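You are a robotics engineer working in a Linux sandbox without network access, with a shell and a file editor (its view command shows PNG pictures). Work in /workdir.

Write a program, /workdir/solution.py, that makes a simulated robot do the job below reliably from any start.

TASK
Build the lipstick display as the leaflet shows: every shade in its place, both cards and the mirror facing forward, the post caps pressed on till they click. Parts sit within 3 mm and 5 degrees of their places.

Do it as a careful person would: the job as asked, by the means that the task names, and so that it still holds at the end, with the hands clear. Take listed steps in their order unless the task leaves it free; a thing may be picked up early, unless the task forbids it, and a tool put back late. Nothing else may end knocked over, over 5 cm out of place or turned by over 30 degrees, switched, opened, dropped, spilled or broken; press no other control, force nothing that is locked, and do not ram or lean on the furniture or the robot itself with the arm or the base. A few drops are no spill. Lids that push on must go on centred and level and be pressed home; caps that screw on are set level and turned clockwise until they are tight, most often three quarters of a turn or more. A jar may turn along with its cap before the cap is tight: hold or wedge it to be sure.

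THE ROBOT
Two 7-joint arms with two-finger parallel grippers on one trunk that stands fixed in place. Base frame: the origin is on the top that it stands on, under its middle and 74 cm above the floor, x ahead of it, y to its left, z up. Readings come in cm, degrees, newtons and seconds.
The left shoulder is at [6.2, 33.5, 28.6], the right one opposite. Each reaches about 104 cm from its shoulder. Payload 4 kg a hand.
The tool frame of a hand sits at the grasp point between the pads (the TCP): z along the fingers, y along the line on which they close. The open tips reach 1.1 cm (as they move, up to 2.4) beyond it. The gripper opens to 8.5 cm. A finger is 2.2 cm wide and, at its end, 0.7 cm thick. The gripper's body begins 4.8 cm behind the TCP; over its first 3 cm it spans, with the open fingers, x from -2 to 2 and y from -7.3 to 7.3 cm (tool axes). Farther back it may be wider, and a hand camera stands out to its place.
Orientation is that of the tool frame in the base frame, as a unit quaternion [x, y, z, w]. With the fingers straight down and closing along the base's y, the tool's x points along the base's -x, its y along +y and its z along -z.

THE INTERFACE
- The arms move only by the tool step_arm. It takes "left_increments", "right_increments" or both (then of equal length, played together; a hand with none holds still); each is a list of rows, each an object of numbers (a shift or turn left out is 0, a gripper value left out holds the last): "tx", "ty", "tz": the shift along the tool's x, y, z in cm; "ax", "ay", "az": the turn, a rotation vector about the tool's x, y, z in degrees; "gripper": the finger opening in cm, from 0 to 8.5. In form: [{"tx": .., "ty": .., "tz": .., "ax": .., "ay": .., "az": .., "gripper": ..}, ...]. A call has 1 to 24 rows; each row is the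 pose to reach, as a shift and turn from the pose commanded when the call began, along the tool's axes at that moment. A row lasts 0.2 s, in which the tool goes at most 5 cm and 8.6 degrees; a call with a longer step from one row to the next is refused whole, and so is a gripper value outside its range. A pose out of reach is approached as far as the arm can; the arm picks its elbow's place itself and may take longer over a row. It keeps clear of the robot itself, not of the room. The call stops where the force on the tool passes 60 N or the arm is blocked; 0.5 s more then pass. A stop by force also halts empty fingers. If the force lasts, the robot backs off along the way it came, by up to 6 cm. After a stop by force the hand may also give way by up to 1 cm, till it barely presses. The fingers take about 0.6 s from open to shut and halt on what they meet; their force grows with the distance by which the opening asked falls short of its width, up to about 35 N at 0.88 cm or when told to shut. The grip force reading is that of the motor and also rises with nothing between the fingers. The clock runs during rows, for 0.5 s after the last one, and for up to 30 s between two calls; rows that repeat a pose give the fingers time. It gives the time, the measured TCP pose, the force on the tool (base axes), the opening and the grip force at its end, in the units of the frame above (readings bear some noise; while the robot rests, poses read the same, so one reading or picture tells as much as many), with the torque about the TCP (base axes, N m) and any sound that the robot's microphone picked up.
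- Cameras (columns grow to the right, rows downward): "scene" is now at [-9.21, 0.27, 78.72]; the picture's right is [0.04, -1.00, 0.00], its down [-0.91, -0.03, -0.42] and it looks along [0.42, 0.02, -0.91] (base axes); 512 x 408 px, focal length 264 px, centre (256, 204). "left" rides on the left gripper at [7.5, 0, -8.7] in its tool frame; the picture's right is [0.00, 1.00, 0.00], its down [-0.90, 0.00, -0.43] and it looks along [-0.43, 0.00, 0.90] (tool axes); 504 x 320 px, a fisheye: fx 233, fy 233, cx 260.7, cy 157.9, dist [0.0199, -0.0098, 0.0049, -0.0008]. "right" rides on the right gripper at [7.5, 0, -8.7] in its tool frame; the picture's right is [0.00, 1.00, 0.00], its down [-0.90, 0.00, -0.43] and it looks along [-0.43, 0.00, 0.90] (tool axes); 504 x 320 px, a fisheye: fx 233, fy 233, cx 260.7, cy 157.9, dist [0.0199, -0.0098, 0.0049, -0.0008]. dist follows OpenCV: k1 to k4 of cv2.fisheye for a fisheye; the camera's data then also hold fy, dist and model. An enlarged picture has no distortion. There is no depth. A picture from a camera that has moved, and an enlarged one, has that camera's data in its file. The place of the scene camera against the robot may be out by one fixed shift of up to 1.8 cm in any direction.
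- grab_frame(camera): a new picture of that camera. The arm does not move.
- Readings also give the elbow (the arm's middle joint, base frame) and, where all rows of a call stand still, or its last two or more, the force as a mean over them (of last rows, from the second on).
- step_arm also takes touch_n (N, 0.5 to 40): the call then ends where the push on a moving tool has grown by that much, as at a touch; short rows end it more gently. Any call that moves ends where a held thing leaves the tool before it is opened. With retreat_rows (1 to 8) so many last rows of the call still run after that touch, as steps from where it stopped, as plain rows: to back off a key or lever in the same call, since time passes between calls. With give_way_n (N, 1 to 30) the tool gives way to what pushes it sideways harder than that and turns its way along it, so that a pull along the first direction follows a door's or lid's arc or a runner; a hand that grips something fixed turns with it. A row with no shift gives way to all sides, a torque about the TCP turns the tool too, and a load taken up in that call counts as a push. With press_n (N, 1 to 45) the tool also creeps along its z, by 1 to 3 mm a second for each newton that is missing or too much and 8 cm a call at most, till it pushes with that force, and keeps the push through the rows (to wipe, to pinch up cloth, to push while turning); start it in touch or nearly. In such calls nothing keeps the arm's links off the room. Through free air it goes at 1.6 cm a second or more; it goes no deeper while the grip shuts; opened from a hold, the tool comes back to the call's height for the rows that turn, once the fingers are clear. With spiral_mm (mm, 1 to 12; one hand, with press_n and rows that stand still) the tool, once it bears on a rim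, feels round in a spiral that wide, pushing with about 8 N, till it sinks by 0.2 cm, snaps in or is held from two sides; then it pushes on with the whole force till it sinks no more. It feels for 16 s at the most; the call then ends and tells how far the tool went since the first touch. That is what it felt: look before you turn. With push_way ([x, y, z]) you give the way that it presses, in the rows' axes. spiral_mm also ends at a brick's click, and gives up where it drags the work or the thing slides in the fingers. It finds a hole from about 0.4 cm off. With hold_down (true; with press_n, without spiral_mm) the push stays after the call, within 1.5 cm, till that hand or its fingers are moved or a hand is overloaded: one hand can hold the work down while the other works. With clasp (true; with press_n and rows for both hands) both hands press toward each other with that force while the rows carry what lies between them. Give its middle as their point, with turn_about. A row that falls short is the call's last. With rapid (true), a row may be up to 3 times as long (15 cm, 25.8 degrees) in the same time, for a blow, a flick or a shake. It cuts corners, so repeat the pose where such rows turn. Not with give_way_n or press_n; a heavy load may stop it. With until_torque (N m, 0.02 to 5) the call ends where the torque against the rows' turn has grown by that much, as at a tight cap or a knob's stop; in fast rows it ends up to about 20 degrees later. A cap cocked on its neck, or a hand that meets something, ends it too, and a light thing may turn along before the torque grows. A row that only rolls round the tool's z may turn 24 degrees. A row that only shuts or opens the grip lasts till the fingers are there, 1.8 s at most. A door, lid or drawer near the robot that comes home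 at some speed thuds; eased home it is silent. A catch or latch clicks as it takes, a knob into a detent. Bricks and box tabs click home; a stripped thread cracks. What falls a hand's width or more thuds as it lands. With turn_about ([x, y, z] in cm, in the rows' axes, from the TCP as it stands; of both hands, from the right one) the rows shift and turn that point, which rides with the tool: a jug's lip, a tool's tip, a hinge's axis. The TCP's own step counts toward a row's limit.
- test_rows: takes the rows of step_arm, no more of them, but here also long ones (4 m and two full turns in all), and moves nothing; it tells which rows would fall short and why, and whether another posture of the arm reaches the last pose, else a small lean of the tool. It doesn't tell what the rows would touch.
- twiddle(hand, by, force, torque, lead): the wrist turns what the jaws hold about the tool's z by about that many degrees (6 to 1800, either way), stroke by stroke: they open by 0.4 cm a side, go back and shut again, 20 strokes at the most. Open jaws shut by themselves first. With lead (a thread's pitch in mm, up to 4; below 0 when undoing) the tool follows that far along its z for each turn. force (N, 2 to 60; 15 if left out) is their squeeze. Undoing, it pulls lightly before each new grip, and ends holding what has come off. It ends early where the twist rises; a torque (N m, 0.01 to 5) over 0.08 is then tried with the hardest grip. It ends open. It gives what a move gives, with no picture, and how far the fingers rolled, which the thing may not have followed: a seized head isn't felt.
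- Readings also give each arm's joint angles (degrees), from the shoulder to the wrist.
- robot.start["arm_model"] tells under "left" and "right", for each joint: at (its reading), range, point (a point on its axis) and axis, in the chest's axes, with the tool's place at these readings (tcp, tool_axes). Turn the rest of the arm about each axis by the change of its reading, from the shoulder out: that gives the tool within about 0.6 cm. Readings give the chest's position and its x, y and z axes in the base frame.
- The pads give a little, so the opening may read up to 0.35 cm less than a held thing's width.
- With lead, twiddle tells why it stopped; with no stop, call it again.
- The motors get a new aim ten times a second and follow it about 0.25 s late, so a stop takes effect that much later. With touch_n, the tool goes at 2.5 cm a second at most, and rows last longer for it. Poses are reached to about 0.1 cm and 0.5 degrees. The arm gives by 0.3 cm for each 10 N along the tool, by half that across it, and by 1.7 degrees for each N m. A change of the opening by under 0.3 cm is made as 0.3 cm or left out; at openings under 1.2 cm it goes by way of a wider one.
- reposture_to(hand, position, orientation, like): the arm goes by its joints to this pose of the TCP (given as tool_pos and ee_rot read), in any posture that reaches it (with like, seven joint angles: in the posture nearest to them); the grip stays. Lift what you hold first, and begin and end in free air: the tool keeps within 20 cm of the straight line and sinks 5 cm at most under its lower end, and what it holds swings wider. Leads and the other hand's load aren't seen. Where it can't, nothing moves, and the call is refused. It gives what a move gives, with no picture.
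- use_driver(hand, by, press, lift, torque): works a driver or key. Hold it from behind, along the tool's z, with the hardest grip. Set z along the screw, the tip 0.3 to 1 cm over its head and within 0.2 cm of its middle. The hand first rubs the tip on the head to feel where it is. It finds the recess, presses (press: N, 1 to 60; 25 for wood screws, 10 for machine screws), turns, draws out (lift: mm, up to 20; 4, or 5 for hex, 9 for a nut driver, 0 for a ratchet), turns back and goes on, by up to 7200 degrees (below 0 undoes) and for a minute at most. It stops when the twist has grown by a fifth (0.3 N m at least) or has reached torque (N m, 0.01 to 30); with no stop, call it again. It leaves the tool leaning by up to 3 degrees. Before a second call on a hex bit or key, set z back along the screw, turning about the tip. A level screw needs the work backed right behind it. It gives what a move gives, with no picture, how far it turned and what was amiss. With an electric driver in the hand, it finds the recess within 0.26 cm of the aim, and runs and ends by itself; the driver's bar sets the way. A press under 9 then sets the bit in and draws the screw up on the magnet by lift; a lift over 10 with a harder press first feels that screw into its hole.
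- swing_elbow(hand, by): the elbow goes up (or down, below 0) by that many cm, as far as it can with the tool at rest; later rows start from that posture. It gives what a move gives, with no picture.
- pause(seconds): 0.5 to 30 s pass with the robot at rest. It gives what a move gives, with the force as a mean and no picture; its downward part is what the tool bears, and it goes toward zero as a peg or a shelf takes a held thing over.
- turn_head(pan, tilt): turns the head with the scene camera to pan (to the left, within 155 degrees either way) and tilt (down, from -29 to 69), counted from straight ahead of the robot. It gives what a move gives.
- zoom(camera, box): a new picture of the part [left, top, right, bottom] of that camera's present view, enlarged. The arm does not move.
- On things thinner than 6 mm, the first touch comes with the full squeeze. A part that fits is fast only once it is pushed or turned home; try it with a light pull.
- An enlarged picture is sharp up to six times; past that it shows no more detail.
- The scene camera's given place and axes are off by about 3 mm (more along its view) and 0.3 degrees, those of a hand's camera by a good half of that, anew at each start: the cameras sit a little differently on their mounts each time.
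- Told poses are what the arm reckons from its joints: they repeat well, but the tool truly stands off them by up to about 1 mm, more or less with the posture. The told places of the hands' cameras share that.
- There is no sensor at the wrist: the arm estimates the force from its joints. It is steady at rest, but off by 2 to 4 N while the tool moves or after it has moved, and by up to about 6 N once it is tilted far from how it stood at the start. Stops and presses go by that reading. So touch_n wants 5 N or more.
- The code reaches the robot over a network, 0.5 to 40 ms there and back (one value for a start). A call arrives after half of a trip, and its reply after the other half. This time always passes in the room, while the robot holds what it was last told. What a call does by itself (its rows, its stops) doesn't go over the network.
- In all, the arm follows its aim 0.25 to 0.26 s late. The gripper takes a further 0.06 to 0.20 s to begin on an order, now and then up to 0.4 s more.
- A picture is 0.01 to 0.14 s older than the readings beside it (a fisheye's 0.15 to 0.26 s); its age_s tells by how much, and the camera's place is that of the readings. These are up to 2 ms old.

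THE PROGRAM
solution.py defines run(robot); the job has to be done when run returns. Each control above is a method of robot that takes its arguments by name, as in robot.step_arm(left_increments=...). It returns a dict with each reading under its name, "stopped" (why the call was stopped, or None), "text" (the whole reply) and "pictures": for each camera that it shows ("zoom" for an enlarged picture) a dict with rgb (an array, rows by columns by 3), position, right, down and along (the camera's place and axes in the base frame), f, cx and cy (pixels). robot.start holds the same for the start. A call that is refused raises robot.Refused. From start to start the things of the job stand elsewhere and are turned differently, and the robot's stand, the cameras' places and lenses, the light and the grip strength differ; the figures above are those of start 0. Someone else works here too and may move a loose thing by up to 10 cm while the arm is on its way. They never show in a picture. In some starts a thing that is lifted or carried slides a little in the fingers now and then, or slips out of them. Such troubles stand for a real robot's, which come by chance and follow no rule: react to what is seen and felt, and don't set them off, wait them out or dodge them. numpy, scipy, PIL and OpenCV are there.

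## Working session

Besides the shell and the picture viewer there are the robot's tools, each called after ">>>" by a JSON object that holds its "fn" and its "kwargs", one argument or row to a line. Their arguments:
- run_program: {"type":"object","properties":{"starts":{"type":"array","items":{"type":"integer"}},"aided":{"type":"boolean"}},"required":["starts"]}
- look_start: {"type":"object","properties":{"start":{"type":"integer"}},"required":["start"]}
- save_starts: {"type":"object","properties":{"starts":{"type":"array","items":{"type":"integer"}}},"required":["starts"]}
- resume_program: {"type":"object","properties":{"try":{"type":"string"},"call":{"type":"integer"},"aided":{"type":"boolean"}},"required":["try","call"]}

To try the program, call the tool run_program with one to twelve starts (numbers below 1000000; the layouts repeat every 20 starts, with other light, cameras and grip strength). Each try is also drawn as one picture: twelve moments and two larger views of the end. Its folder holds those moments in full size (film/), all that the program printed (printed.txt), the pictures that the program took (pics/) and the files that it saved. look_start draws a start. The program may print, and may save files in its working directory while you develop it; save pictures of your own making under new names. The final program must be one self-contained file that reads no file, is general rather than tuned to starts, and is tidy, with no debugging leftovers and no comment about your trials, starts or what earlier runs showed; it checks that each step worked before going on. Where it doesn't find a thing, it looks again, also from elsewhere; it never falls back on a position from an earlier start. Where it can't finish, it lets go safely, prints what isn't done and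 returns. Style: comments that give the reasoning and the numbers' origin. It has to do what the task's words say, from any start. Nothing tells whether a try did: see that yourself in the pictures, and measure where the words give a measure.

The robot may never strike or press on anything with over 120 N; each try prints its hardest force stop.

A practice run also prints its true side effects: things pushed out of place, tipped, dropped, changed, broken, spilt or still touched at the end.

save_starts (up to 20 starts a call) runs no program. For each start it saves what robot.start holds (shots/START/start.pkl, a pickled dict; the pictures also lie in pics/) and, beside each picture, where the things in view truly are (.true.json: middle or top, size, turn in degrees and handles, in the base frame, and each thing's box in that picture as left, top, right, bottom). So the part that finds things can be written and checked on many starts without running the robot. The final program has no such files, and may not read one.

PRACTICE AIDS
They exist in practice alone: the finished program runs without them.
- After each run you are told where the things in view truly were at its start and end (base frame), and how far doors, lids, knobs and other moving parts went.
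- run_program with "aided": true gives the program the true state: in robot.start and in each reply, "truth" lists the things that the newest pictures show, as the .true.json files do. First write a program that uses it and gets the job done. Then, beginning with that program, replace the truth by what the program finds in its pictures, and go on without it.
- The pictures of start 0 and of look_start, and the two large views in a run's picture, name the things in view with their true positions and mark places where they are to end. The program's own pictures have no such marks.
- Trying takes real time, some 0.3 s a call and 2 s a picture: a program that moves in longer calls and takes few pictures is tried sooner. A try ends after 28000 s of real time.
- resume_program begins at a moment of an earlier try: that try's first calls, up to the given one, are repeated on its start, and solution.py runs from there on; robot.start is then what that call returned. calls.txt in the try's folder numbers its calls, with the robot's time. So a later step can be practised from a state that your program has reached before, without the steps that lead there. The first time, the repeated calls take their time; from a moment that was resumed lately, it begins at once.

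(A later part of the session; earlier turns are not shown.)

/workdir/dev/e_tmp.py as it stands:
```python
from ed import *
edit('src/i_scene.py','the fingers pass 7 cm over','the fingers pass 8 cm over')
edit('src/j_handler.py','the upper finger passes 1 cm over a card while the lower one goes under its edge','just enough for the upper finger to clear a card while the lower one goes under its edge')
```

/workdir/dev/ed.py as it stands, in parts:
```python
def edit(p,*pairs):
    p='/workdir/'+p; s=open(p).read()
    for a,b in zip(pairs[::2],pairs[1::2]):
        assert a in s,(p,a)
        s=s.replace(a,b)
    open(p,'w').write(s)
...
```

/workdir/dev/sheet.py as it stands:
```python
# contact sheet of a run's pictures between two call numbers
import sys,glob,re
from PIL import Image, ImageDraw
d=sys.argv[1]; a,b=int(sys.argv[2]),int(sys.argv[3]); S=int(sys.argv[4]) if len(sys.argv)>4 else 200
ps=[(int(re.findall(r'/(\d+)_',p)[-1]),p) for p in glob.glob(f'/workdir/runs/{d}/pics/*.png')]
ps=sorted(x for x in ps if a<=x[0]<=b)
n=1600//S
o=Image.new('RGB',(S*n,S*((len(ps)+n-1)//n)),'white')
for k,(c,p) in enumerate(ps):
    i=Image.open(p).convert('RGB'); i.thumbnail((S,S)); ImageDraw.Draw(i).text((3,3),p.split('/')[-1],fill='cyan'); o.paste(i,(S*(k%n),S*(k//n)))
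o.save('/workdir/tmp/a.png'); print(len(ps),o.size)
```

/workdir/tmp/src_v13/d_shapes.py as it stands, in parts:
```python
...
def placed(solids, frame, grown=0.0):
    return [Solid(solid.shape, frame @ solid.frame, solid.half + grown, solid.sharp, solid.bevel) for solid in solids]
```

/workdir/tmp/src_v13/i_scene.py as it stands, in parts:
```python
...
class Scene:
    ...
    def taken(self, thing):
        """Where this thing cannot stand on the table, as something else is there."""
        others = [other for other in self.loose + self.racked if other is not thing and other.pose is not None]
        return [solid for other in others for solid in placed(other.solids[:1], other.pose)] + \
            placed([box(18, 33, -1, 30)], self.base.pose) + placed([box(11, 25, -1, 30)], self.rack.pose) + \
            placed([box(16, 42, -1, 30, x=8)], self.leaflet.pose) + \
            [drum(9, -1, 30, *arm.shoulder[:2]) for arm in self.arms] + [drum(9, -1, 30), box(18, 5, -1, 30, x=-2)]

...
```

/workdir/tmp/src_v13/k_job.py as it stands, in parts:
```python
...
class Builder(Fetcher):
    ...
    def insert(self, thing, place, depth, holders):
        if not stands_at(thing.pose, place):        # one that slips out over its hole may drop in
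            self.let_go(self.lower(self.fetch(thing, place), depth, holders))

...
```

```bash
cd /workdir && python3 - <<'E'
import sys; sys.path.insert(0,'dev')
from ed import *
edit('src/i_scene.py','''        """Where this thing cannot stand on the table, as something else is there."""
        others = [other for other in self.loose + self.racked if other is not thing and other.pose is not None]
        return [solid for other in others for solid in placed(other.solids[:1], other.pose)] + \\
''','''        """Where this thing cannot stand on the table, as something else is there. The other parts are grown by its
        half width: seen aslant, the pot's dark mouth falls just beside the pot, and would pass for a cap there."""
        others = [other for other in self.loose + self.racked if other is not thing and other.pose is not None]
        return [solid for other in others for solid in placed(other.solids[:1], other.pose, min(thing.size) / 2)] + \\
''')
E
awk 'length>120' src/*.py; sleep 30; pgrep -f margins.py | wc -l; cp tmp/margins.txt tmp/margins0.txt; cd dev; export OMP_NUM_THREADS=1 OPENBLAS_NUM_THREADS=1; (tr ' ' '\n' < ../tmp/L | xargs -P2 -n4 python3 margins.py > ../tmp/margins.txt 2>&1 &) ; sleep 500; cat ../tmp/margins.txt
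```

```text
0
021_start28 mingap 2.3 pot [57.9 40.1]  | post cap 0.65(0.85) at [8.6 9. ] rival 0.00(0.47) at [ 69.6 -56.8]
020_start1 mingap 3.5 pot [26.2 37.1]  | post cap 0.55(0.88) at [16.2  2.2] rival 0.20(0.48) at [ 0.6 51.8]
020_start8 mingap 2.3 pot [58.2 39.9]  | post cap 0.59(0.86) at [8.4 8.8] rival 0.00(0.49) at [ 70.6 -47. ]
021_start30 mingap 2.5 pot [13.9 -3.3]  | wand pot 0.50(0.88) at [14.6 -2.8] rival 0.35(0.64) at [13. -4.] | post cap 0.41(0.75) at [46. 16.] rival 0.30(0.43) at [ 50.6 -15. ]
021_start31 mingap 2.8 pot [56.2 32.1]  | post cap 0.58(0.86) at [19.6 20.6] rival 0.00(0.48) at [ 72.  -38.6]
021_start21 mingap 3.5 pot [26.1 37.3]  | post cap 0.55(0.86) at [16.6  2. ] rival 0.21(0.49) at [ 0.2 52. ]
022_start0 mingap 2.8 pot [20.1 47.5]  | post cap 0.54(0.84) at [20.2  2.8] rival 0.00(0.48) at [ 72.8 -22.4]
021_start26 mingap 3.4 pot [10.2  6.8]  | post cap 0.60(0.85) at [14.8 14.4] rival 0.00(0.50) at [ 72.8 -30.4]
023_start24 mingap 1.7 pot [ 8.2 20.8]  | post cap 0.54(0.84) at [21.  19.2] rival 0.00(0.52) at [ 71.  -46.4]
022_start26 mingap 3.4 pot [10.2  6.5]  | post cap 0.59(0.85) at [14.8 14.4] rival 0.00(0.50) at [ 72.8 -30.6]
023_start33 mingap 2.3 pot [45.2 23.8]  | post cap 0.68(0.86) at [21.2 57. ] rival 0.00(0.50) at [ 64.4 -14.6]
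022_start28 mingap 2.3 pot [58.2 40.1]  | post cap 0.64(0.86) at [8.6 9. ] rival 0.08(0.53) at [61.6 41. ]
023_start35 mingap 2.7 pot [44.4 27.3]  | post cap 0.50(0.85) at [18.8 27.4] rival 0.00(0.49) at [ 66. -51.]
022_start4 mingap 1.7 pot [ 8.1 20.8]  | post cap 0.52(0.86) at [21.2 18.8] rival 0.00(0.53) at [ 70.2 -46.2]
026_start1 mingap 3.5 pot [25.9 37.1]  | wand pot 0.60(0.88) at [26.6 37.6] rival 0.42(0.65) at [25.4 36. ] | post cap 0.54(0.88) at [16.2  2.2] rival 0.21(0.48) at [ 0.6 51.6]
023_start20 mingap 2.7 pot [20.2 47.4]  | post cap 0.53(0.83) at [20.8  2.4] rival 0.00(0.49) at [ 72.8 -22.4]
026_start2 mingap 3.6 pot [ 14.1 -13.3]  | post cap 0.65(0.87) at [13.  16.8] rival 0.00(0.49) at [ 66.  -42.6]
027_start37 mingap 2.9 pot [47.4  8.6]  | post cap 0.49(0.85) at [19.4  7.6] rival 0.22(0.43) at [37.6 18.2]
026_start5 mingap 3.8 pot [27.3 43.7]  | wand pot 0.56(0.88) at [27.8 44.4] rival 0.35(0.68) at [26.2 43.2] | post cap 0.72(0.86) at [ 6.4 48.4] rival 0.22(0.54) at [  0.8 -53. ]
027_start38 mingap 2.9 pot [11.1 -4.6]  | post cap 0.67(0.85) at [ 9.4 18. ] rival 0.14(0.48) at [ 51.4 -17. ]
026_start8 mingap 2.2 pot [58.2 39.9]  | post cap 0.51(0.86) at [8.4 8.8] rival 0.00(0.48) at [ 69.6 -56.8]
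027_start39 mingap 3.8 pot [49.9 14. ]  | post cap 0.60(0.87) at [25.2 40.8] rival 0.06(0.47) at [72.2 -5.6]
027_start36 mingap 2.4 pot [30.2 25.8]  | post cap 0.54(0.86) at [19.2  7.6] rival 0.00(0.52) at [ 53.  -57.6]
034_start40 mingap 2.7 pot [20.1 47.3]  | post cap 0.57(0.83) at [20.4  2.8] rival 0.00(0.49) at [ 72.8 -22.2]
034_start41 mingap 3.5 pot [25.9 36.9]  | post cap 0.51(0.86) at [16.8  2. ] rival 0.20(0.48) at [ 0.4 51.8]
035_start45 mingap 3.8 pot [27.1 43.9]  | post cap 0.72(0.89) at [49.4 18.6] rival 0.19(0.51) at [  0.8 -52.8]
034_start42 mingap 3.6 pot [ 13.8 -13.3]  | post cap 0.66(0.88) at [12.8 16.8] rival 0.00(0.51) at [ 65.8 -42.4]
035_start46 mingap 3.4 pot [10.   6.8]  | post cap 0.57(0.86) at [14.4 14.4] rival 0.00(0.50) at [ 56.6 -58.4]
034_start43 mingap 2.8 pot [17.9 32. ]  | post cap 0.63(0.84) at [21.2 45.4] rival 0.00(0.50) at [ 68.2 -22.8]
035_start47 mingap 2.4 pot [49.2 28.4]  | post cap 0.65(0.85) at [ 3.8 43.6] rival 0.15(0.54) at [52.4 30.6]
034_start44 mingap 1.7 pot [ 8.3 20.8]  | post cap 0.55(0.87) at [21.  19.2] rival 0.00(0.52) at [ 70.8 -46.4]
056_start48 mingap 2.3 pot [58.5 40.1]  | wand pot 0.42(0.77) at [58.4 39.8] rival 0.12(0.52) at [ 57.  -67.8] | post cap 0.59(0.84) at [8.6 9.2] rival 0.03(0.50) at [62.  41.8]
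056_start49 mingap 2.7 pot [47.4 25.4]  | post cap 0.61(0.85) at [ 14.  -11.4] rival 0.00(0.52) at [ 69.8 -51.6]
060_start53 mingap 2.4 pot [45.2 23.8]  | post cap 0.65(0.85) at [21.2 56.8] rival 0.00(0.48) at [ 64.  -19.2]
056_start50 mingap 2.3 pot [14.3 -3.3]  | post cap 0.57(0.86) at [12.4 11.6] rival 0.18(0.45) at [ 50.8 -14.6]
060_start54 mingap 1.9 pot [27.  15.4]  | wand pot 0.54(0.87) at [26.8 16. ] rival 0.37(0.72) at [27. 14.] | post cap 0.54(0.88) at [21.2  7.8] rival 0.00(0.51) at [ 68.8 -41.2]
056_start51 mingap 2.7 pot [56.  31.8]  | post cap 0.63(0.87) at [19.6 20.4] rival 0.00(0.48) at [ 71.8 -18.8]
060_start55 mingap 2.7 pot [44.4 27.2]  | post cap 0.61(0.86) at [18.6 27.2] rival 0.00(0.50) at [ 70.  -25.4]
060_start52 mingap 2.2 pot [61.5 13.5]  | wand pot 0.46(0.84) at [61.  14.2] rival 0.00(0.69) at [ 71.8 -51.2] | post cap 0.65(0.87) at [16.4 15.8] rival 0.17(0.46) at [ 0.6 56.6]
061_start56 mingap 2.4 pot [30.3 26. ]  | post cap 0.51(0.87) at [19.2  7.4] rival 0.08(0.50) at [ 52.8 -57.8]
061_start57 mingap 2.8 pot [47.5  8.8]  | post cap 0.48(0.60) at [52.  34.8] rival 0.18(0.43) at [37.4 18.4]
061_start58 mingap 2.9 pot [11.1 -4.6]  | post cap 0.67(0.85) at [ 9.2 18. ] rival 0.20(0.48) at [ 51.4 -17. ]
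061_start59 mingap 3.9 pot [49.7 14. ]  | post cap 0.65(0.87) at [25. 41.] rival 0.03(0.48) at [72. -6.]
```

```bash
cd /workdir && cat src/*.py > solution.py && cp -r src tmp/src_v14 && sed -n 110,400p src/j_handler.py
```

```text
        colours = sample(view.smooth, pixels[None])[0]
        slope = norm(colours[4:] - colours[:-4])
        first = np.argmax(slope > 2)
        return side * steps[first + np.argmax(slope[first:first + 8]) + 2] if slope[first] > 2 else np.nan

    def level_out(self, rim, narrow):
        """Sets a card down beside its slot: that swings it level between the pads and tells its height. On the narrow
        tops of the posts one end may find no hold, which shows as a touch that comes late or not at all."""
        hold, arm, beside = self.hold, self.hold.arm, rim @ shift(x=-0.62)      # midway from groove to post's face
        for height in (HOVER, 1, 1, 1):
            self.move(arm, [hold.hand_at(shift(z=height) @ beside)])
            # It takes up to 8 N at a card's end to swing it; under twice that force the arm gives by 0.5 cm.
            touched = arm.touch(hold.hand_at(shift(z=-1.4 if narrow else -2) @ beside), 0.15, 16)
            arm.rest()
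            self.check_hold()
            late = rim[2, 3] - hold.pose[2, 3]
            if not touched or narrow and late > 0.17:
                break
            hold.grip = inverse(arm.pose) @ shift(z=late) @ hold.pose
            hold.grip = hold.grip @ shift(y=np.nan_to_num(self.overhang()))
            self.move(arm, [shift(z=1) @ arm.pose], step=0.5)
            if narrow and hold.overlap < 1.2:       # held by so little, it would swing in the grooves
                break
            if abs(late) < 0.15:        # a card that has not slid touches within 0.06 cm
                return
        raise Trouble(f"the {hold.thing.name} hangs askew")

    def sink(self, aim, depth):
        """Lowers the held thing from just over the rim till it touches; tells whether that is on the floor."""
        hold, arm, narrow = self.hold, self.hold.arm, depth == GROOVE
        foot = hold.thing.corners[hold.thing.corners[:, 2] < 1]
        entered = depth - (1.5 if narrow else 0.6)
        for height, step, touch in ((entered, 0.1, TOUCH), (-0.6, 0.2, TOUCH), (-0.6, 0.1, 2 * TOUCH)):
            if arm.touch(hold.hand_at(shift(z=height) @ aim), step, touch) or height < 0 or arm.reply["stopped"]:
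                arm.rest()
                self.regard()
                gap = carry(hold.pose, foot)[:, 2].max() - aim[2, 3]
                if gap < 0.45 or gap > depth - 0.3:     # on the floor or on the rim; in between, it merely rubs
                    return gap < 0.45
            if narrow and not abs(self.overhang()) < 0.1:       # it may swing under less force than can be felt
                raise Trouble(f"the {hold.thing.name} has caught with one end")
        return False

    def lower(self, place, depth, holders=()):
        """Brings the held thing down into a hole of this depth; returns where it then stands."""
        hold, arm = self.hold, self.hold.arm
        hold.rests += [place, shift(z=depth) @ place]
        self.travel(arm, hold.hand_at(shift(z=depth + HOVER) @ place))
        self.regard()
        for hop in [(0, 0)] + HOPS:
            if hold.thing.flat:
                self.level_out(shift(z=depth) @ self.sight(place, depth, holders), depth == GROOVE)
            self.move(arm, [hold.hand_at(shift(z=depth + 1) @ place)])
            arm.rest()
            if not self.regard():
                raise Trouble(f"the {hold.thing.name} is not seen between the fingers")
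            seen = self.sight(place, depth, holders)
            aim = shift(*carry(turn(z=yaw_of(arm.pose)), (*hop, 0))) @ seen
            for height in (0.7, 0.4):       # the second move makes up for what the first has missed
                self.move(arm, [hold.hand_at(shift(z=depth + height) @ aim)])
            if self.sink(aim, depth):
                return seen
            self.move(arm, [shift(z=max(place[2, 3] + depth + 2.5 - hold.pose[2, 3], 0.5)) @ arm.pose], step=0.6)
        raise Trouble(f"the {hold.thing.name} does not go in")

    def let_go(self, place, away=(0, 0, 1)):
        """Opens the fingers, draws back and checks that the thing rests at its place."""
        (arm, thing, width), self.hold = (self.hold.arm, self.hold.thing, self.hold.width), None
        thing.pose = place
        arm.squeeze(float(np.clip(width + LET_GO, NARROW, WIDE)))
        if thing is self.mirror and width > 1.2:        # held by its stem, it has its disc right over the fingers
            self.move(arm, [arm.pose @ shift(z=-1.5)], step=0.5)
        self.move(arm, [shift(*np.multiply(away, 7)) @ arm.pose], step=1.0)
        if thing.flat:      # edge-on, a card shows neither its height nor its slope
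            self.go_to_any([shift(*step) @ arm.pose for step in lattice((-7, -9), [0], (1, 4, 7))], round(arm.width, 1))
        return self.look_again(self.working, thing, *(0.7, 4) if lies(place) else (0.25, 1))

    def touch_down(self, place):
        """Lowers the held thing till it touches a flat top."""
        hold, arm = self.hold, self.hold.arm
        hold.rests.append(place)
        self.travel(arm, hold.hand_at(shift(z=HOVER) @ place))
        self.regard()
        self.move(arm, [hold.hand_at(shift(z=1) @ place)])
        if not arm.touch(hold.hand_at(shift(z=-1.5) @ place)):
            self.check_hold()
            raise Trouble(f"the {hold.thing.name} does not touch down")
        return place

    def free_spots(self, thing, stances):
        """Spot by spot, the poses in which the thing has room on the bare table. Spots on the way from the thing to
        where both arms work best come first."""
        def roomy(frame):
            cells = ((carry(frame, thing.skin)[:, :2] - TABLE_LOW) / Chart.CELL).astype(int)
            return all(cv2.pointPolygonTest(self.table, (x, y), True) > 2 for x, y, _ in carry(frame, thing.corners)) \
                and self.bare[tuple(cells.T)].mean() > 0.6 \
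                and clearance(thing.solids, shift(z=1) @ frame, cloud, 3.1) > 3     # room for the open fingers

        cloud, here = self.cloud(thing), (self.hold or thing).pose[:2, 3]
        spots = lattice(range(12, 60, 5), range(-55, 60, 5), [0])[:, :2]
        for x, y in spots[np.argsort(norm(spots - (24, 0)) + 0.7 * norm(spots - here))]:
            if poses := list(filter(roomy, (shift(x, y) @ stance for stance in stances))):
                yield poses

    def stop_over(self, thing, stances, onward):
        """Sets a thing on a free spot in one of the stances, from where it can be brought on to one of the places
        that onward tells for that pose. Tells whether there was such a spot."""
        cloud = self.cloud(thing)
        for poses in itertools.islice(self.free_spots(thing, stances), 30):
            while plan := self.choose(thing, poses):
                if plan_move(self.arms, thing, plan.place, onward(plan.place), cloud, self.barred[ROOMY]):
                    self.take(thing, plan)
                    self.let_go(self.touch_down(plan.place))
                    return True
                poses = [frame for frame in poses if frame is not plan.place]
        return False

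    def put_back(self, thing):
        """Frees the hand: the held thing goes back to where it was taken from, or else onto a free spot, or else
        straight down."""
        home, arm = self.hold.rests[0], self.hold.arm
        in_rack = thing in self.racked and abs(home[2, 3] - RACK_FLOOR) < 0.2 and not lies(home)
        stance = shift(*-carry(home, thing.middle)[:2], -carry(home, thing.skin)[:, 2].min()) @ home
        spots = (poses[0] for poses in self.free_spots(thing, [stance]))
        for place in itertools.chain([home], itertools.islice(spots, 20)):
            try:
                if in_rack and place is home:
                    return self.let_go(self.lower(home, RACK_TOP - RACK_FLOOR))
                return self.let_go(self.touch_down(place))
            except Trouble:
                if not self.hold:
                    raise
        arm.touch(shift(z=-arm.pose[2, 3]) @ arm.pose, 0.3)
        self.let_go(self.hold.pose)


# ---------------------------------------------------------------------------------------------------------------------
# Getting at a thing that has fallen
# ---------------------------------------------------------------------------------------------------------------------

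SCOOP_OPENING = 4.0     # just enough for the upper finger to clear a card while the lower one goes under its edge


def fingertips_on(spots, heading):
    """Poses that put the lowest part of the fingertips on one of the spots, square to a heading; the upright first."""
    tips = lattice((-1.1, 1.1), np.multiply((-1, 1), NARROW / 2 + 0.7), [finger_reach(NARROW)])
    leans = (0, 0), (20, 0), (-20, 0), (0, 20), (0, -20), (40, 0), (-40, 0)
    for (pitch, roll), yaw in itertools.product(leans, QUARTERS):
        hand = fingers_down(heading + yaw, pitch) @ turn(x=roll)
        corners = carry(hand, tips)
        toe = corners[corners[:, 2] < corners[:, 2].min() + 0.05].mean(0)
        yield from (shift(*spot - toe) @ hand for spot in spots)


def scoops(card, frame):
    """Ways to take a card that lies at this frame by its faces. One pad goes under its top edge and tips it up, till
    the fingers can close on it at 45 or 60 degrees. Each way is the card as it is then held, and the hand's poses."""
    def tipped(angle):
        """An edge that is pulled at slides off the slanting pad, so the card's foot is pushed along a little."""
        return shift(*angle / 70 * cross(hinge, UP)) @ level(frame) @ turn(*angle * hinge) @ pose(axes=frame[:3, :3])

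    slope, hinge, height = 90 - tilt_of(frame), unit(cross(frame[:3, 2], UP)), card.size[2]
    closing = np.degrees(np.arcsin((SCOOP_OPENING / 2 - 0.45) / height))        # so much the closing pad tips it
    for angle in np.maximum(np.subtract((45, 60), slope), 0) if slope > -10 else ():
        edges = [carry(tipped(part), height * UP) for part in np.linspace(0, max(angle - closing, 0), 3)]
        for grasp in card.low_grasps:
            hands = [shift(*edge - edges[-1]) @ tipped(angle) @ grasp.hand for edge in edges]
            yield tipped(angle), [hands[0] @ shift(z=-4), *hands]


class Fetcher(Handler):
    def easiest(self, choices, opening, cloud):
        """Of choices that end with a list of poses for the hand, those that an arm can follow, the easiest first."""
        def rate(arm, hands):
            cost = 0
            for hand in hands:
                cost += strain(arm, hand, opening, cloud) if cost < np.inf else 0
            return cost

        rated = [(rate(arm, choice[-1]), arm, choice) for choice in choices for arm in self.arms]
        return [(arm, *choice) for cost, arm, choice in sorted(rated, key=lambda item: item[0]) if cost < np.inf][:8]

    def drags(self, thing, step, floor, cloud):
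        """The ways to draw a lying thing by a level step, each as the hand's poses at its start, end and middle. With
        a floor, the fingertips press only where that bears the thing."""
        skin, axes = carry(thing.pose, thing.skin), np.argsort(-thing.size)
        above = cloud[cloud[:, 2] > (RACK_TOP if floor else skin[:, 2].min()) + 0.3]
        gaps = [clearance(thing.solids, shift(*part[:2], 0.2) @ thing.pose, above) for part in np.linspace(0, step, 7)]
        if min(gaps) <= min(gaps[0], 0.1) - 0.1:        # it would run into something
            return []
        shares = lattice((0, 0.2, -0.2), (0, 0.25, -0.25, 0.42, -0.42) if floor else [0], [0])[:, np.argsort(axes)]
        spots = carry(thing.pose, thing.middle + shares * thing.size)
        spots = [np.r_[near[:, :2].mean(0), near[:, 2].max()]
                 for near in (skin[norm((skin - spot)[:, :2]) < 0.5] for spot in spots) if len(near)]
        spots = [spot for spot in spots if not floor or floor.gaps(np.r_[(spot + step)[:2], 1]) < -0.5]
        return [[[shift(*share * step) @ hand for share in (0, 1, 0.5)]]
                for hand in fingertips_on(spots, bearing_of(thing.pose[:3, axes[0]]))]

    def drag(self, thing, steps, floor=None):
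        """Presses the fingertips on a lying thing and draws it along by the first of the level steps that is free.
        Returns only if no hand can do so."""
        cloud = self.cloud(thing)
        for step in steps:
            for arm, (hand, *_) in self.easiest(self.drags(thing, step, floor, cloud), NARROW, cloud):
                if self.can_go(arm, [shift(z=3) @ hand], hand_solids(NARROW), cloud, ROOMY + TIGHT):
                    self.travel(arm, shift(z=3) @ hand, NARROW)
                    self.look_again(arm, thing, 0.3, 2)
                    self.move(arm, [shift(z=1) @ hand])
                    if arm.touch(shift(z=-1) @ hand):
                        arm.press(TOUCH, step)
                    self.move(arm, [shift(z=3) @ arm.pose], step=0.5)
                    raise Lost(f"the {thing.name} lay out of the fingers' reach and has been drawn aside",
                               shift(*step) @ thing.pose, thing.pose)

    def draw_clear(self, thing):
        """Drags a thing that lies too close to others to where the fingers fit round it."""
        def graspable(step):
            there = shift(*step) @ thing.pose
            return any(strain(arm, there @ spin @ grasp.hand, min(grasp.width + 2, WIDE), cloud) < np.inf
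                       for grasp in thing.low_grasps for spin in thing.spins()[::2] for arm in self.arms)

        cloud = self.cloud(thing)
        steps = sorted((*circle(3, 0), *circle(6, 0), *circle(10, 0)), key=lambda step: norm(step) / 4
                       - clearance(thing.solids, shift(*step[:2], 5) @ thing.pose, cloud, 6))
        self.drag(thing, filter(graspable, steps))

    def scoop(self, card, slot):
        """Takes a fallen card at its top edge, if a hand can."""
        cloud, before = self.cloud(card), card.pose
        for arm, raised, hands in self.easiest(scoops(card, before), SCOOP_OPENING, cloud):
            if self.can_go(arm, hands[:1], hand_solids(SCOOP_OPENING), cloud, ROOMY + TIGHT):
                self.travel(arm, hands[0], SCOOP_OPENING)
                self.look_again(arm, card, 0.3, 2)      # a mere check: one slanting look tells less than three did
                card.pose, card.haunts = None, (before,)
                self.move(arm, hands[1:], step=0.4, touch_n=10)
                arm.squeeze(0)
                if abs(arm.width - card.size[0]) > 0.15:
                    raise Lost(f"the fingers closed to {arm.width:.1f} cm, not on the {card.name}", before)
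                self.hold = Hold(arm, card, inverse(arm.pose) @ raised, arm.width, [slot])
                self.move(arm, [shift(z=3) @ arm.pose], step=0.6)
                return True
        return False

    def draw_to_edge(self, card):
        """Drags a card that lies on the rack till its top edge juts out over the rack's side."""
        cloud, top = self.cloud(card), placed(self.rack.solids, self.rack.pose)[0]
        middle, heading = carry(card.pose, card.middle), turn(z=yaw_of(card.pose))
        flat = heading @ turn(y=90 * np.sign(card.pose[:3, 2] @ heading[:3, 0])) @ shift(*-card.middle)
        along = carry(inverse(self.rack.pose), middle)[1]
        for side, slide in itertools.product((1, -1), (0, 2, -2, 4, -4)):
            # Its middle stays an eighth of its height within the rack's edge.
            goal = carry(self.rack.pose, (side * (top.half[0] - card.size[2] / 8), along + slide, RACK_TOP + 0.15))
            if abs(along + slide) < 9 and self.easiest(scoops(card, shift(*goal) @ flat), SCOOP_OPENING, cloud):
                self.drag(card, [(goal - middle) * (1, 1, 0)], top)

    def right_card(self, card):
        """Gets a fallen card back into its slot in the rack, or one move nearer to that. It would buckle if it were
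        gripped by its edges, so it can only be taken where a finger gets under it."""
        slot = self.rack.pose @ shift(*RACK_PLACES[self.racked.index(card)], RACK_FLOOR)
        if not self.scoop(card, slot):
            if carry(card.pose, card.corners)[:, 2].max() > RACK_TOP:
                self.draw_to_edge(card)
            raise Trouble(f"the {card.name} lies where no finger gets under it")
        if strain(self.hold.arm, self.hold.hand_at(slot), NARROW, self.cloud()) == np.inf:
            slot = slot @ turn(z=180)
        self.let_go(self.lower(slot, RACK_TOP - RACK_FLOOR, [self.rack]))

    def fetch(self, thing, place):
        """Takes a thing so that it can be brought to the place, and returns that as the grasp turns it. If no one
        grasp will do, it is first stood on a free spot; if it lies in a tight place, it is even first laid on one."""
        if thing.flat and tilt_of(thing.pose) > 12:
            self.right_card(thing)
        places, upright = [place @ spin for spin in thing.spins()], [turn(z=yaw) for yaw in range(0, 360, 30)]
        flat = thing.resting([side for side in thing.sides if side[0] == 90], 30)
        stand_up = partial(self.stop_over, thing, upright, lambda _: places)
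        lay_out = partial(self.stop_over, thing, flat, lambda at: [shift(*at[:2, 3]) @ stance for stance in upright])
        # Standing it up first squares a thing and shows its sides, but the mirror's stem is rather thin to stand on.
        plan = None if thing.fallen and thing is not self.mirror else self.choose(thing, places)
        if plan is None and (thing in self.loose or thing.fallen):
            if stand_up() or thing.fallen and lay_out() and stand_up():
                if thing.marks:
                    self.identify(thing, [thing.pose], self.circle_round(thing, thing.pose[:2, 3]))
                plan = self.choose(thing, places)
            elif thing.fallen:
                self.draw_clear(thing)
        if plan is None:
            raise Trouble(f"no arm can bring the {thing.name} to its place")
        self.take(thing, plan)
        return plan.place
```

```bash
cd /workdir && sed -n 1,45p src/a_head.py; sed -n 1,20p src/j_handler.py; cat dev/all.sh; cat dev/slips.py | head -30
```

```text
"""Builds the lipstick display in the order of its leaflet.

The hand cameras survey the table and find each part by its colours and edges. One arm at a time then takes a part,
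looks how it sits in the fingers and where its hole is, and lowers it by touch. A part that has been moved or has
slipped out is searched for and, if it has fallen over, stood up again.

Lengths are in cm, angles in degrees, forces in newtons; places are in the robot's base frame unless said otherwise.
"""
import itertools
from dataclasses import dataclass
from functools import cached_property, lru_cache, partial

import cv2
import numpy as np
from scipy.optimize import least_squares, linear_sum_assignment
from scipy.spatial.transform import Rotation

UP = np.array([0.0, 0.0, 1.0])


class Trouble(Exception):
    """A step did not work; the text says what was seen or felt."""


class Lost(Trouble):
    """A thing is not where it should be; the haunts are poses at or near which it may have come to rest."""

    def __init__(self, text, *haunts):
        super().__init__(text)
        self.haunts = haunts


# ---------------------------------------------------------------------------------------------------------------------
# Poses, as 4 x 4 matrices
# ---------------------------------------------------------------------------------------------------------------------

def pose(place=(0, 0, 0), axes=None):
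    result = np.eye(4)
    result[:3, 3] = place
    if axes is not None:
        result[:3, :3] = axes
    return result


def shift(x=0.0, y=0.0, z=0.0):


# ---------------------------------------------------------------------------------------------------------------------
# Taking and placing
# ---------------------------------------------------------------------------------------------------------------------

# The holes leave 0.06 cm a side, about what a picture tells. A foot that lands on the rim is lifted and tried again at
# these offsets along and across the camera's view; along it, a picture tells least.
HOPS = sorted(itertools.product((0, 0.1, -0.1, 0.2, -0.2, 0.3, -0.3), (0, 0.07, -0.07, 0.14, -0.14)),
              key=lambda hop: norm(np.multiply(hop, (0.7, 1))))[:21]
HOVER = 3.5         # the height over its place at which a thing arrives; it may have slid down by up to 2.5 cm


def hovers(thing, hand, opening):
    """The heights over a grasp at which the hand looks at a thing: over all parts, just over this one, round it."""
    tips = lowest(finger_solids(opening), hand)
    over_all, over_it = OVER_PARTS + 0.5 - tips, carry(thing.pose, thing.corners)[:, 2].max() + 1.5 - tips
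    return [over_all, over_it, 0] if over_all > over_it + 2.5 else [max(over_all, over_it), 0]


#!/bin/bash
cd /workdir/dev; export OMP_NUM_THREADS=1 OPENBLAS_NUM_THREADS=1
python3 dry.py $1 0 2 4 6 8 10 12 14 16 18 > ../tmp/d1.txt 2>&1 &
python3 dry.py $1 1 3 5 7 9 11 13 15 17 19 > ../tmp/d2.txt 2>&1; wait; cat ../tmp/d1.txt ../tmp/d2.txt | awk '{ if (NF>3) print; else n++ } END {print n, "clean"}'
import sys,glob,re
for f in sorted(sum((glob.glob(f'/workdir/runs/{r}*/log.txt') for r in sys.argv[1:]),[])):
    out=[]
    for l in open(f):
        m=re.search(r'\[(\d+) (\d+)s\]  REGARD (.*) foot moved \[(.*?)\] \[(.*?)\](?: TRUE gap \[(.*?)\])?',l)
        if m:
            d=list(map(float,m.group(4).split())); g=list(map(float,m.group(6).split())) if m.group(6) else [0,0,0]
            if d[2]+g[2]<-0.15 and (d[2]<-.15 or g[2]<-.2): out.append(f"{m.group(3)}@{m.group(2)} {d[2]+g[2]:.2f}")
        m=re.search(r'\[(\d+) (\d+)s\] PRINT.*?the (.*) (has slipped|is no longer)',l)
        if m: out.append(f"{'OUT' if 'slip' in m.group(4) else 'MOVED'} {m.group(3)}@{m.group(2)}")
    print(f.split('/')[-2],'; '.join(out))
```

>>> {"fn": "run_program", "kwargs": {
  "starts": [77,60,61,62]
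}}

```text
start 77: the program ran to its end; ended at 1315 s after 1140 calls; force stops 0; side effects: none; picture: runs/062_start77/film.png
truly, at the start (base frame, cm): grooved post middle [42.0, 40.0, 8.9], turned -90.0 degrees; grooved post middle [42.0, 34.0, 8.9], turned -90.0 degrees; header card middle [46.3, 31.5, 4.0], turned -90.0 degrees; shade strip middle [37.7, 31.5, 2.4], turned -90.0 degrees; round mirror middle [42.0, 24.5, 6.6], turned -90.0 degrees; gloss riser middle [44.9, 49.9, 2.2], turned 164.0 degrees; wand pot middle [47.4, 8.8, 3.4], turned -109.0 degrees; red tester lipstick middle [34.1, -34.3, 3.6], turned -9.0 degrees; orange tester lipstick middle [17.0, -23.3, 3.6], turned -173.0 degrees; pink tester lipstick middle [33.0, -44.3, 3.6], turned 137.0 degrees; purple tester lipstick middle [30.6, -38.6, 3.6], turned 118.0 degrees; beige tester lipstick middle [33.0, -51.8, 3.6], turned -85.0 degrees; brown tester lipstick middle [54.0, 2.5, 3.6], turned 160.0 degrees; pink tester gloss middle [37.0, -40.0, 3.9], turned -92.0 degrees; orange tester gloss middle [44.2, -46.4, 3.9], turned -72.0 degrees; red tester gloss middle [39.6, -24.0, 3.9], turned -88.0 degrees
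truly, at the end (base frame, cm): grooved post middle [39.2, 10.5, 9.2], turned -90.0 degrees; grooved post middle [39.2, -12.5, 9.2], turned 90.0 degrees; header card middle [39.2, -1.0, 13.1], turned -90.0 degrees; shade strip middle [25.7, -1.0, 2.7], turned -90.0 degrees; round mirror middle [33.0, -13.8, 6.9], turned -90.0 degrees; gloss riser middle [34.0, -1.0, 3.0], turned 90.0 degrees; wand pot middle [33.0, 11.8, 4.2], turned -49.0 degrees; red tester lipstick middle [28.8, 8.1, 4.4], turned 95.0 degrees; orange tester lipstick middle [28.8, 4.5, 4.4], turned -98.0 degrees; pink tester lipstick middle [28.8, 0.8, 4.4], turned -103.0 degrees; purple tester lipstick middle [28.7, -2.8, 4.4], turned -107.0 degrees; beige tester lipstick middle [28.8, -6.5, 4.4], turned 65.0 degrees; brown tester lipstick middle [28.8, -10.0, 4.4], turned -109.0 degrees; pink tester gloss middle [34.0, 5.0, 7.3], turned -90.0 degrees; orange tester gloss middle [34.1, 1.0, 7.3], turned -90.0 degrees; red tester gloss middle [34.1, -3.0, 7.3], turned -90.0 degrees
The display is built.

start 60: the program ran to its end; ended at 1504 s after 1303 calls; force stops 0; side effects: none; picture: runs/062_start60/film.png
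truly, at the start (base frame, cm): grooved post middle [42.0, 40.0, 8.9], turned -90.0 degrees; grooved post middle [42.0, 34.0, 8.9], turned -90.0 degrees; header card middle [46.3, 31.5, 4.0], turned -90.0 degrees; shade strip middle [37.7, 31.5, 2.4], turned -90.0 degrees; round mirror middle [42.0, 24.5, 6.6], turned -90.0 degrees; gloss riser middle [26.3, 33.0, 2.2], turned -62.0 degrees; wand pot middle [20.1, 47.5, 3.4], turned -1.0 degrees; red tester lipstick middle [8.1, -17.9, 3.6], turned -90.0 degrees; orange tester lipstick middle [23.0, -48.4, 3.6], turned -11.0 degrees; pink tester lipstick middle [7.7, -13.1, 3.6], turned 119.0 degrees; purple tester lipstick middle [27.7, -35.3, 3.6], turned 53.0 degrees; beige tester lipstick middle [20.1, -11.9, 3.6], turned -122.0 degrees; brown tester lipstick middle [22.9, -41.2, 3.6], turned -136.0 degrees; pink tester gloss middle [36.9, -38.8, 3.9], turned -94.0 degrees; orange tester gloss middle [41.7, -37.3, 3.9], turned -79.0 degrees; red tester gloss middle [36.6, -23.8, 3.9], turned -63.0 degrees
truly, at the end (base frame, cm): grooved post middle [39.2, 10.5, 9.2], turned -90.0 degrees; grooved post middle [39.2, -12.5, 9.2], turned 90.0 degrees; header card middle [39.1, -1.0, 13.1], turned -90.0 degrees; shade strip middle [25.7, -1.1, 2.7], turned -90.0 degrees; round mirror middle [33.0, -13.8, 6.9], turned -90.0 degrees; gloss riser middle [33.9, -0.9, 3.0], turned -90.0 degrees; wand pot middle [32.9, 11.8, 4.2], turned 74.0 degrees; red tester lipstick middle [28.8, 8.0, 4.4], turned -90.0 degrees; orange tester lipstick middle [28.8, 4.5, 4.4], turned -11.0 degrees; pink tester lipstick middle [28.8, 0.8, 4.4], turned 164.0 degrees; purple tester lipstick middle [28.8, -2.9, 4.4], turned -167.0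 degrees; beige tester lipstick middle [28.8, -6.4, 4.4], turned -152.0 degrees; brown tester lipstick middle [28.8, -9.9, 4.4], turned 17.0 degrees; pink tester gloss middle [34.0, 5.1, 7.3], turned -90.0 degrees; orange tester gloss middle [34.0, 1.0, 7.3], turned -90.0 degrees; red tester gloss middle [33.9, -2.9, 7.3], turned -91.0 degrees
Trouble: the purple lipstick has slipped out of the fingers.
The display is built.

start 61: the program ran to its end; ended at 1615 s after 1393 calls; force stops 0; side effects: none; picture: runs/062_start61/film.png
truly, at the start (base frame, cm): grooved post middle [42.0, 30.0, 8.9], turned -90.0 degrees; grooved post middle [42.0, 24.0, 8.9], turned -90.0 degrees; header card middle [46.3, 21.5, 4.0], turned -90.0 degrees; shade strip middle [37.7, 21.5, 2.4], turned -90.0 degrees; round mirror middle [42.0, 14.5, 6.6], turned -90.0 degrees; gloss riser middle [55.8, 22.2, 2.2], turned 84.0 degrees; wand pot middle [26.1, 37.3, 3.4], turned 42.0 degrees; red tester lipstick middle [33.7, -49.2, 3.6], turned -38.0 degrees; orange tester lipstick middle [24.6, -31.0, 3.6], turned -23.0 degrees; pink tester lipstick middle [17.6, -28.1, 3.6], turned -87.0 degrees; purple tester lipstick middle [18.8, -20.1, 3.6], turned -133.0 degrees; beige tester lipstick middle [38.2, -58.0, 3.6], turned 172.0 degrees; brown tester lipstick middle [14.0, -10.9, 3.6], turned 2.0 degrees; pink tester gloss middle [38.9, -44.5, 3.9], turned -117.0 degrees; orange tester gloss middle [27.8, -47.4, 3.9], turned -89.0 degrees; red tester gloss middle [41.5, -36.5, 3.9], turned -107.0 degrees
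truly, at the end (base frame, cm): grooved post middle [39.2, 0.5, 9.2], turned -90.0 degrees; grooved post middle [39.2, -22.5, 9.2], turned 90.0 degrees; header card middle [39.2, -11.1, 13.1], turned -90.0 degrees; shade strip middle [25.7, -11.0, 2.7], turned -90.0 degrees; round mirror middle [33.0, -23.8, 6.9], turned -90.0 degrees; gloss riser middle [34.0, -11.0, 3.0], turned 90.0 degrees; wand pot middle [32.9, 1.9, 4.2], turned 147.0 degrees; red tester lipstick middle [28.8, -2.0, 4.4], turned 96.0 degrees; orange tester lipstick middle [28.9, -5.6, 4.4], turned 97.0 degrees; pink tester lipstick middle [28.8, -9.3, 4.4], turned 168.0 degrees; purple tester lipstick middle [28.8, -12.7, 4.4], turned -58.0 degrees; beige tester lipstick middle [28.7, -16.4, 4.4], turned -23.0 degrees; brown tester lipstick middle [28.8, -20.0, 4.4], turned 47.0 degrees; pink tester gloss middle [34.0, -5.0, 7.3], turned -90.0 degrees; orange tester gloss middle [34.0, -9.1, 7.3], turned -90.0 degrees; red tester gloss middle [34.1, -13.0, 7.3], turned -90.0 degrees
Trouble: the post cap is not at the place where it should be.
The display is built.

start 62: the program ran to its end; ended at 1344 s after 1155 calls; force stops 0; side effects: none; picture: runs/062_start62/film.png
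truly, at the start (base frame, cm): grooved post middle [37.0, 35.0, 8.9], turned -90.0 degrees; grooved post middle [37.0, 29.0, 8.9], turned -90.0 degrees; header card middle [41.3, 26.5, 4.0], turned -90.0 degrees; shade strip middle [32.7, 26.5, 2.4], turned -90.0 degrees; round mirror middle [37.0, 19.5, 6.6], turned -90.0 degrees; gloss riser middle [25.9, 20.4, 2.2], turned -90.0 degrees; wand pot middle [14.2, -13.3, 3.4], turned -45.0 degrees; red tester lipstick middle [3.7, -12.1, 3.6], turned -13.0 degrees; orange tester lipstick middle [42.9, -2.8, 3.6], turned -5.0 degrees; pink tester lipstick middle [39.8, -60.1, 3.6], turned -128.0 degrees; purple tester lipstick middle [25.1, -30.9, 3.6], turned -168.0 degrees; beige tester lipstick middle [30.8, -51.2, 3.6], turned -6.0 degrees; brown tester lipstick middle [16.1, -31.9, 3.6], turned 88.0 degrees; pink tester gloss middle [26.3, -46.6, 3.9], turned -85.0 degrees; orange tester gloss middle [39.6, -38.5, 3.9], turned -110.0 degrees; red tester gloss middle [32.1, -30.1, 3.9], turned -79.0 degrees
truly, at the end (base frame, cm): grooved post middle [34.2, 5.5, 9.2], turned -90.0 degrees; grooved post middle [34.2, -17.5, 9.2], turned 90.0 degrees; header card middle [34.1, -6.0, 13.1], turned -90.0 degrees; shade strip middle [20.7, -6.0, 2.7], turned -90.0 degrees; round mirror middle [28.0, -18.8, 6.9], turned -90.0 degrees; gloss riser middle [29.1, -6.0, 3.0], turned -90.0 degrees; wand pot middle [28.0, 6.8, 4.2], turned 1.0 degrees; orange tester lipstick middle [23.8, -0.6, 4.4], turned 10.0 degrees; pink tester lipstick middle [23.8, -4.2, 4.4], turned -23.0 degrees; purple tester lipstick middle [23.7, -7.8, 4.4], turned -48.0 degrees; beige tester lipstick middle [23.7, -11.4, 4.4], turned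 144.0 degrees; brown tester lipstick middle [23.7, -14.9, 4.4], turned 177.0 degrees; pink tester gloss middle [29.1, 0.0, 7.3], turned -90.0 degrees; orange tester gloss middle [29.1, -4.1, 7.3], turned -90.0 degrees; red tester gloss middle [29.1, -8.0, 7.3], turned -90.0 degrees; purple tester gloss middle [29.0, -12.0, 7.3], turned -90.0 degrees
The display is built.
```

```bash
cd /workdir/dev && python3 replay.py 062_start61 | tail -4; cd ..; python3 dev/sheet.py 062_start61 440 850 160; cp tmp/a.png tmp/b.png; python3 dev/sheet.py 062_start62 930 1120 160
```

```text
  brown lipstick   [ 13.892 -10.962] 0.73 [(0.86, (14.0, -10.8), 0.73), (0.24, (50.2, -32.0), 0.46), (0.17, (50.2, -29.8), 0.39)]
  wand pot         [26.148 37.232] 0.84 [(0.88, (26.6, 37.6), 0.84), (0.62, (25.4, 36.0), 0.44), (0.57, (57.6, -70.4), 0.71)]
  post cap         [47.353 42.143] 0.8 [(0.87, (47.0, 42.2), 0.8), (0.86, (16.2, 2.4), 0.64), (0.51, (71.8, -54.8), 0.0)]
  post cap         [16.545  2.42 ] 0.64 [(0.86, (16.2, 2.4), 0.64), (0.51, (71.8, -54.8), 0.0), (0.48, (0.4, 51.6), 0.44)]
65 (1600, 1120)
35 (1600, 640)
```

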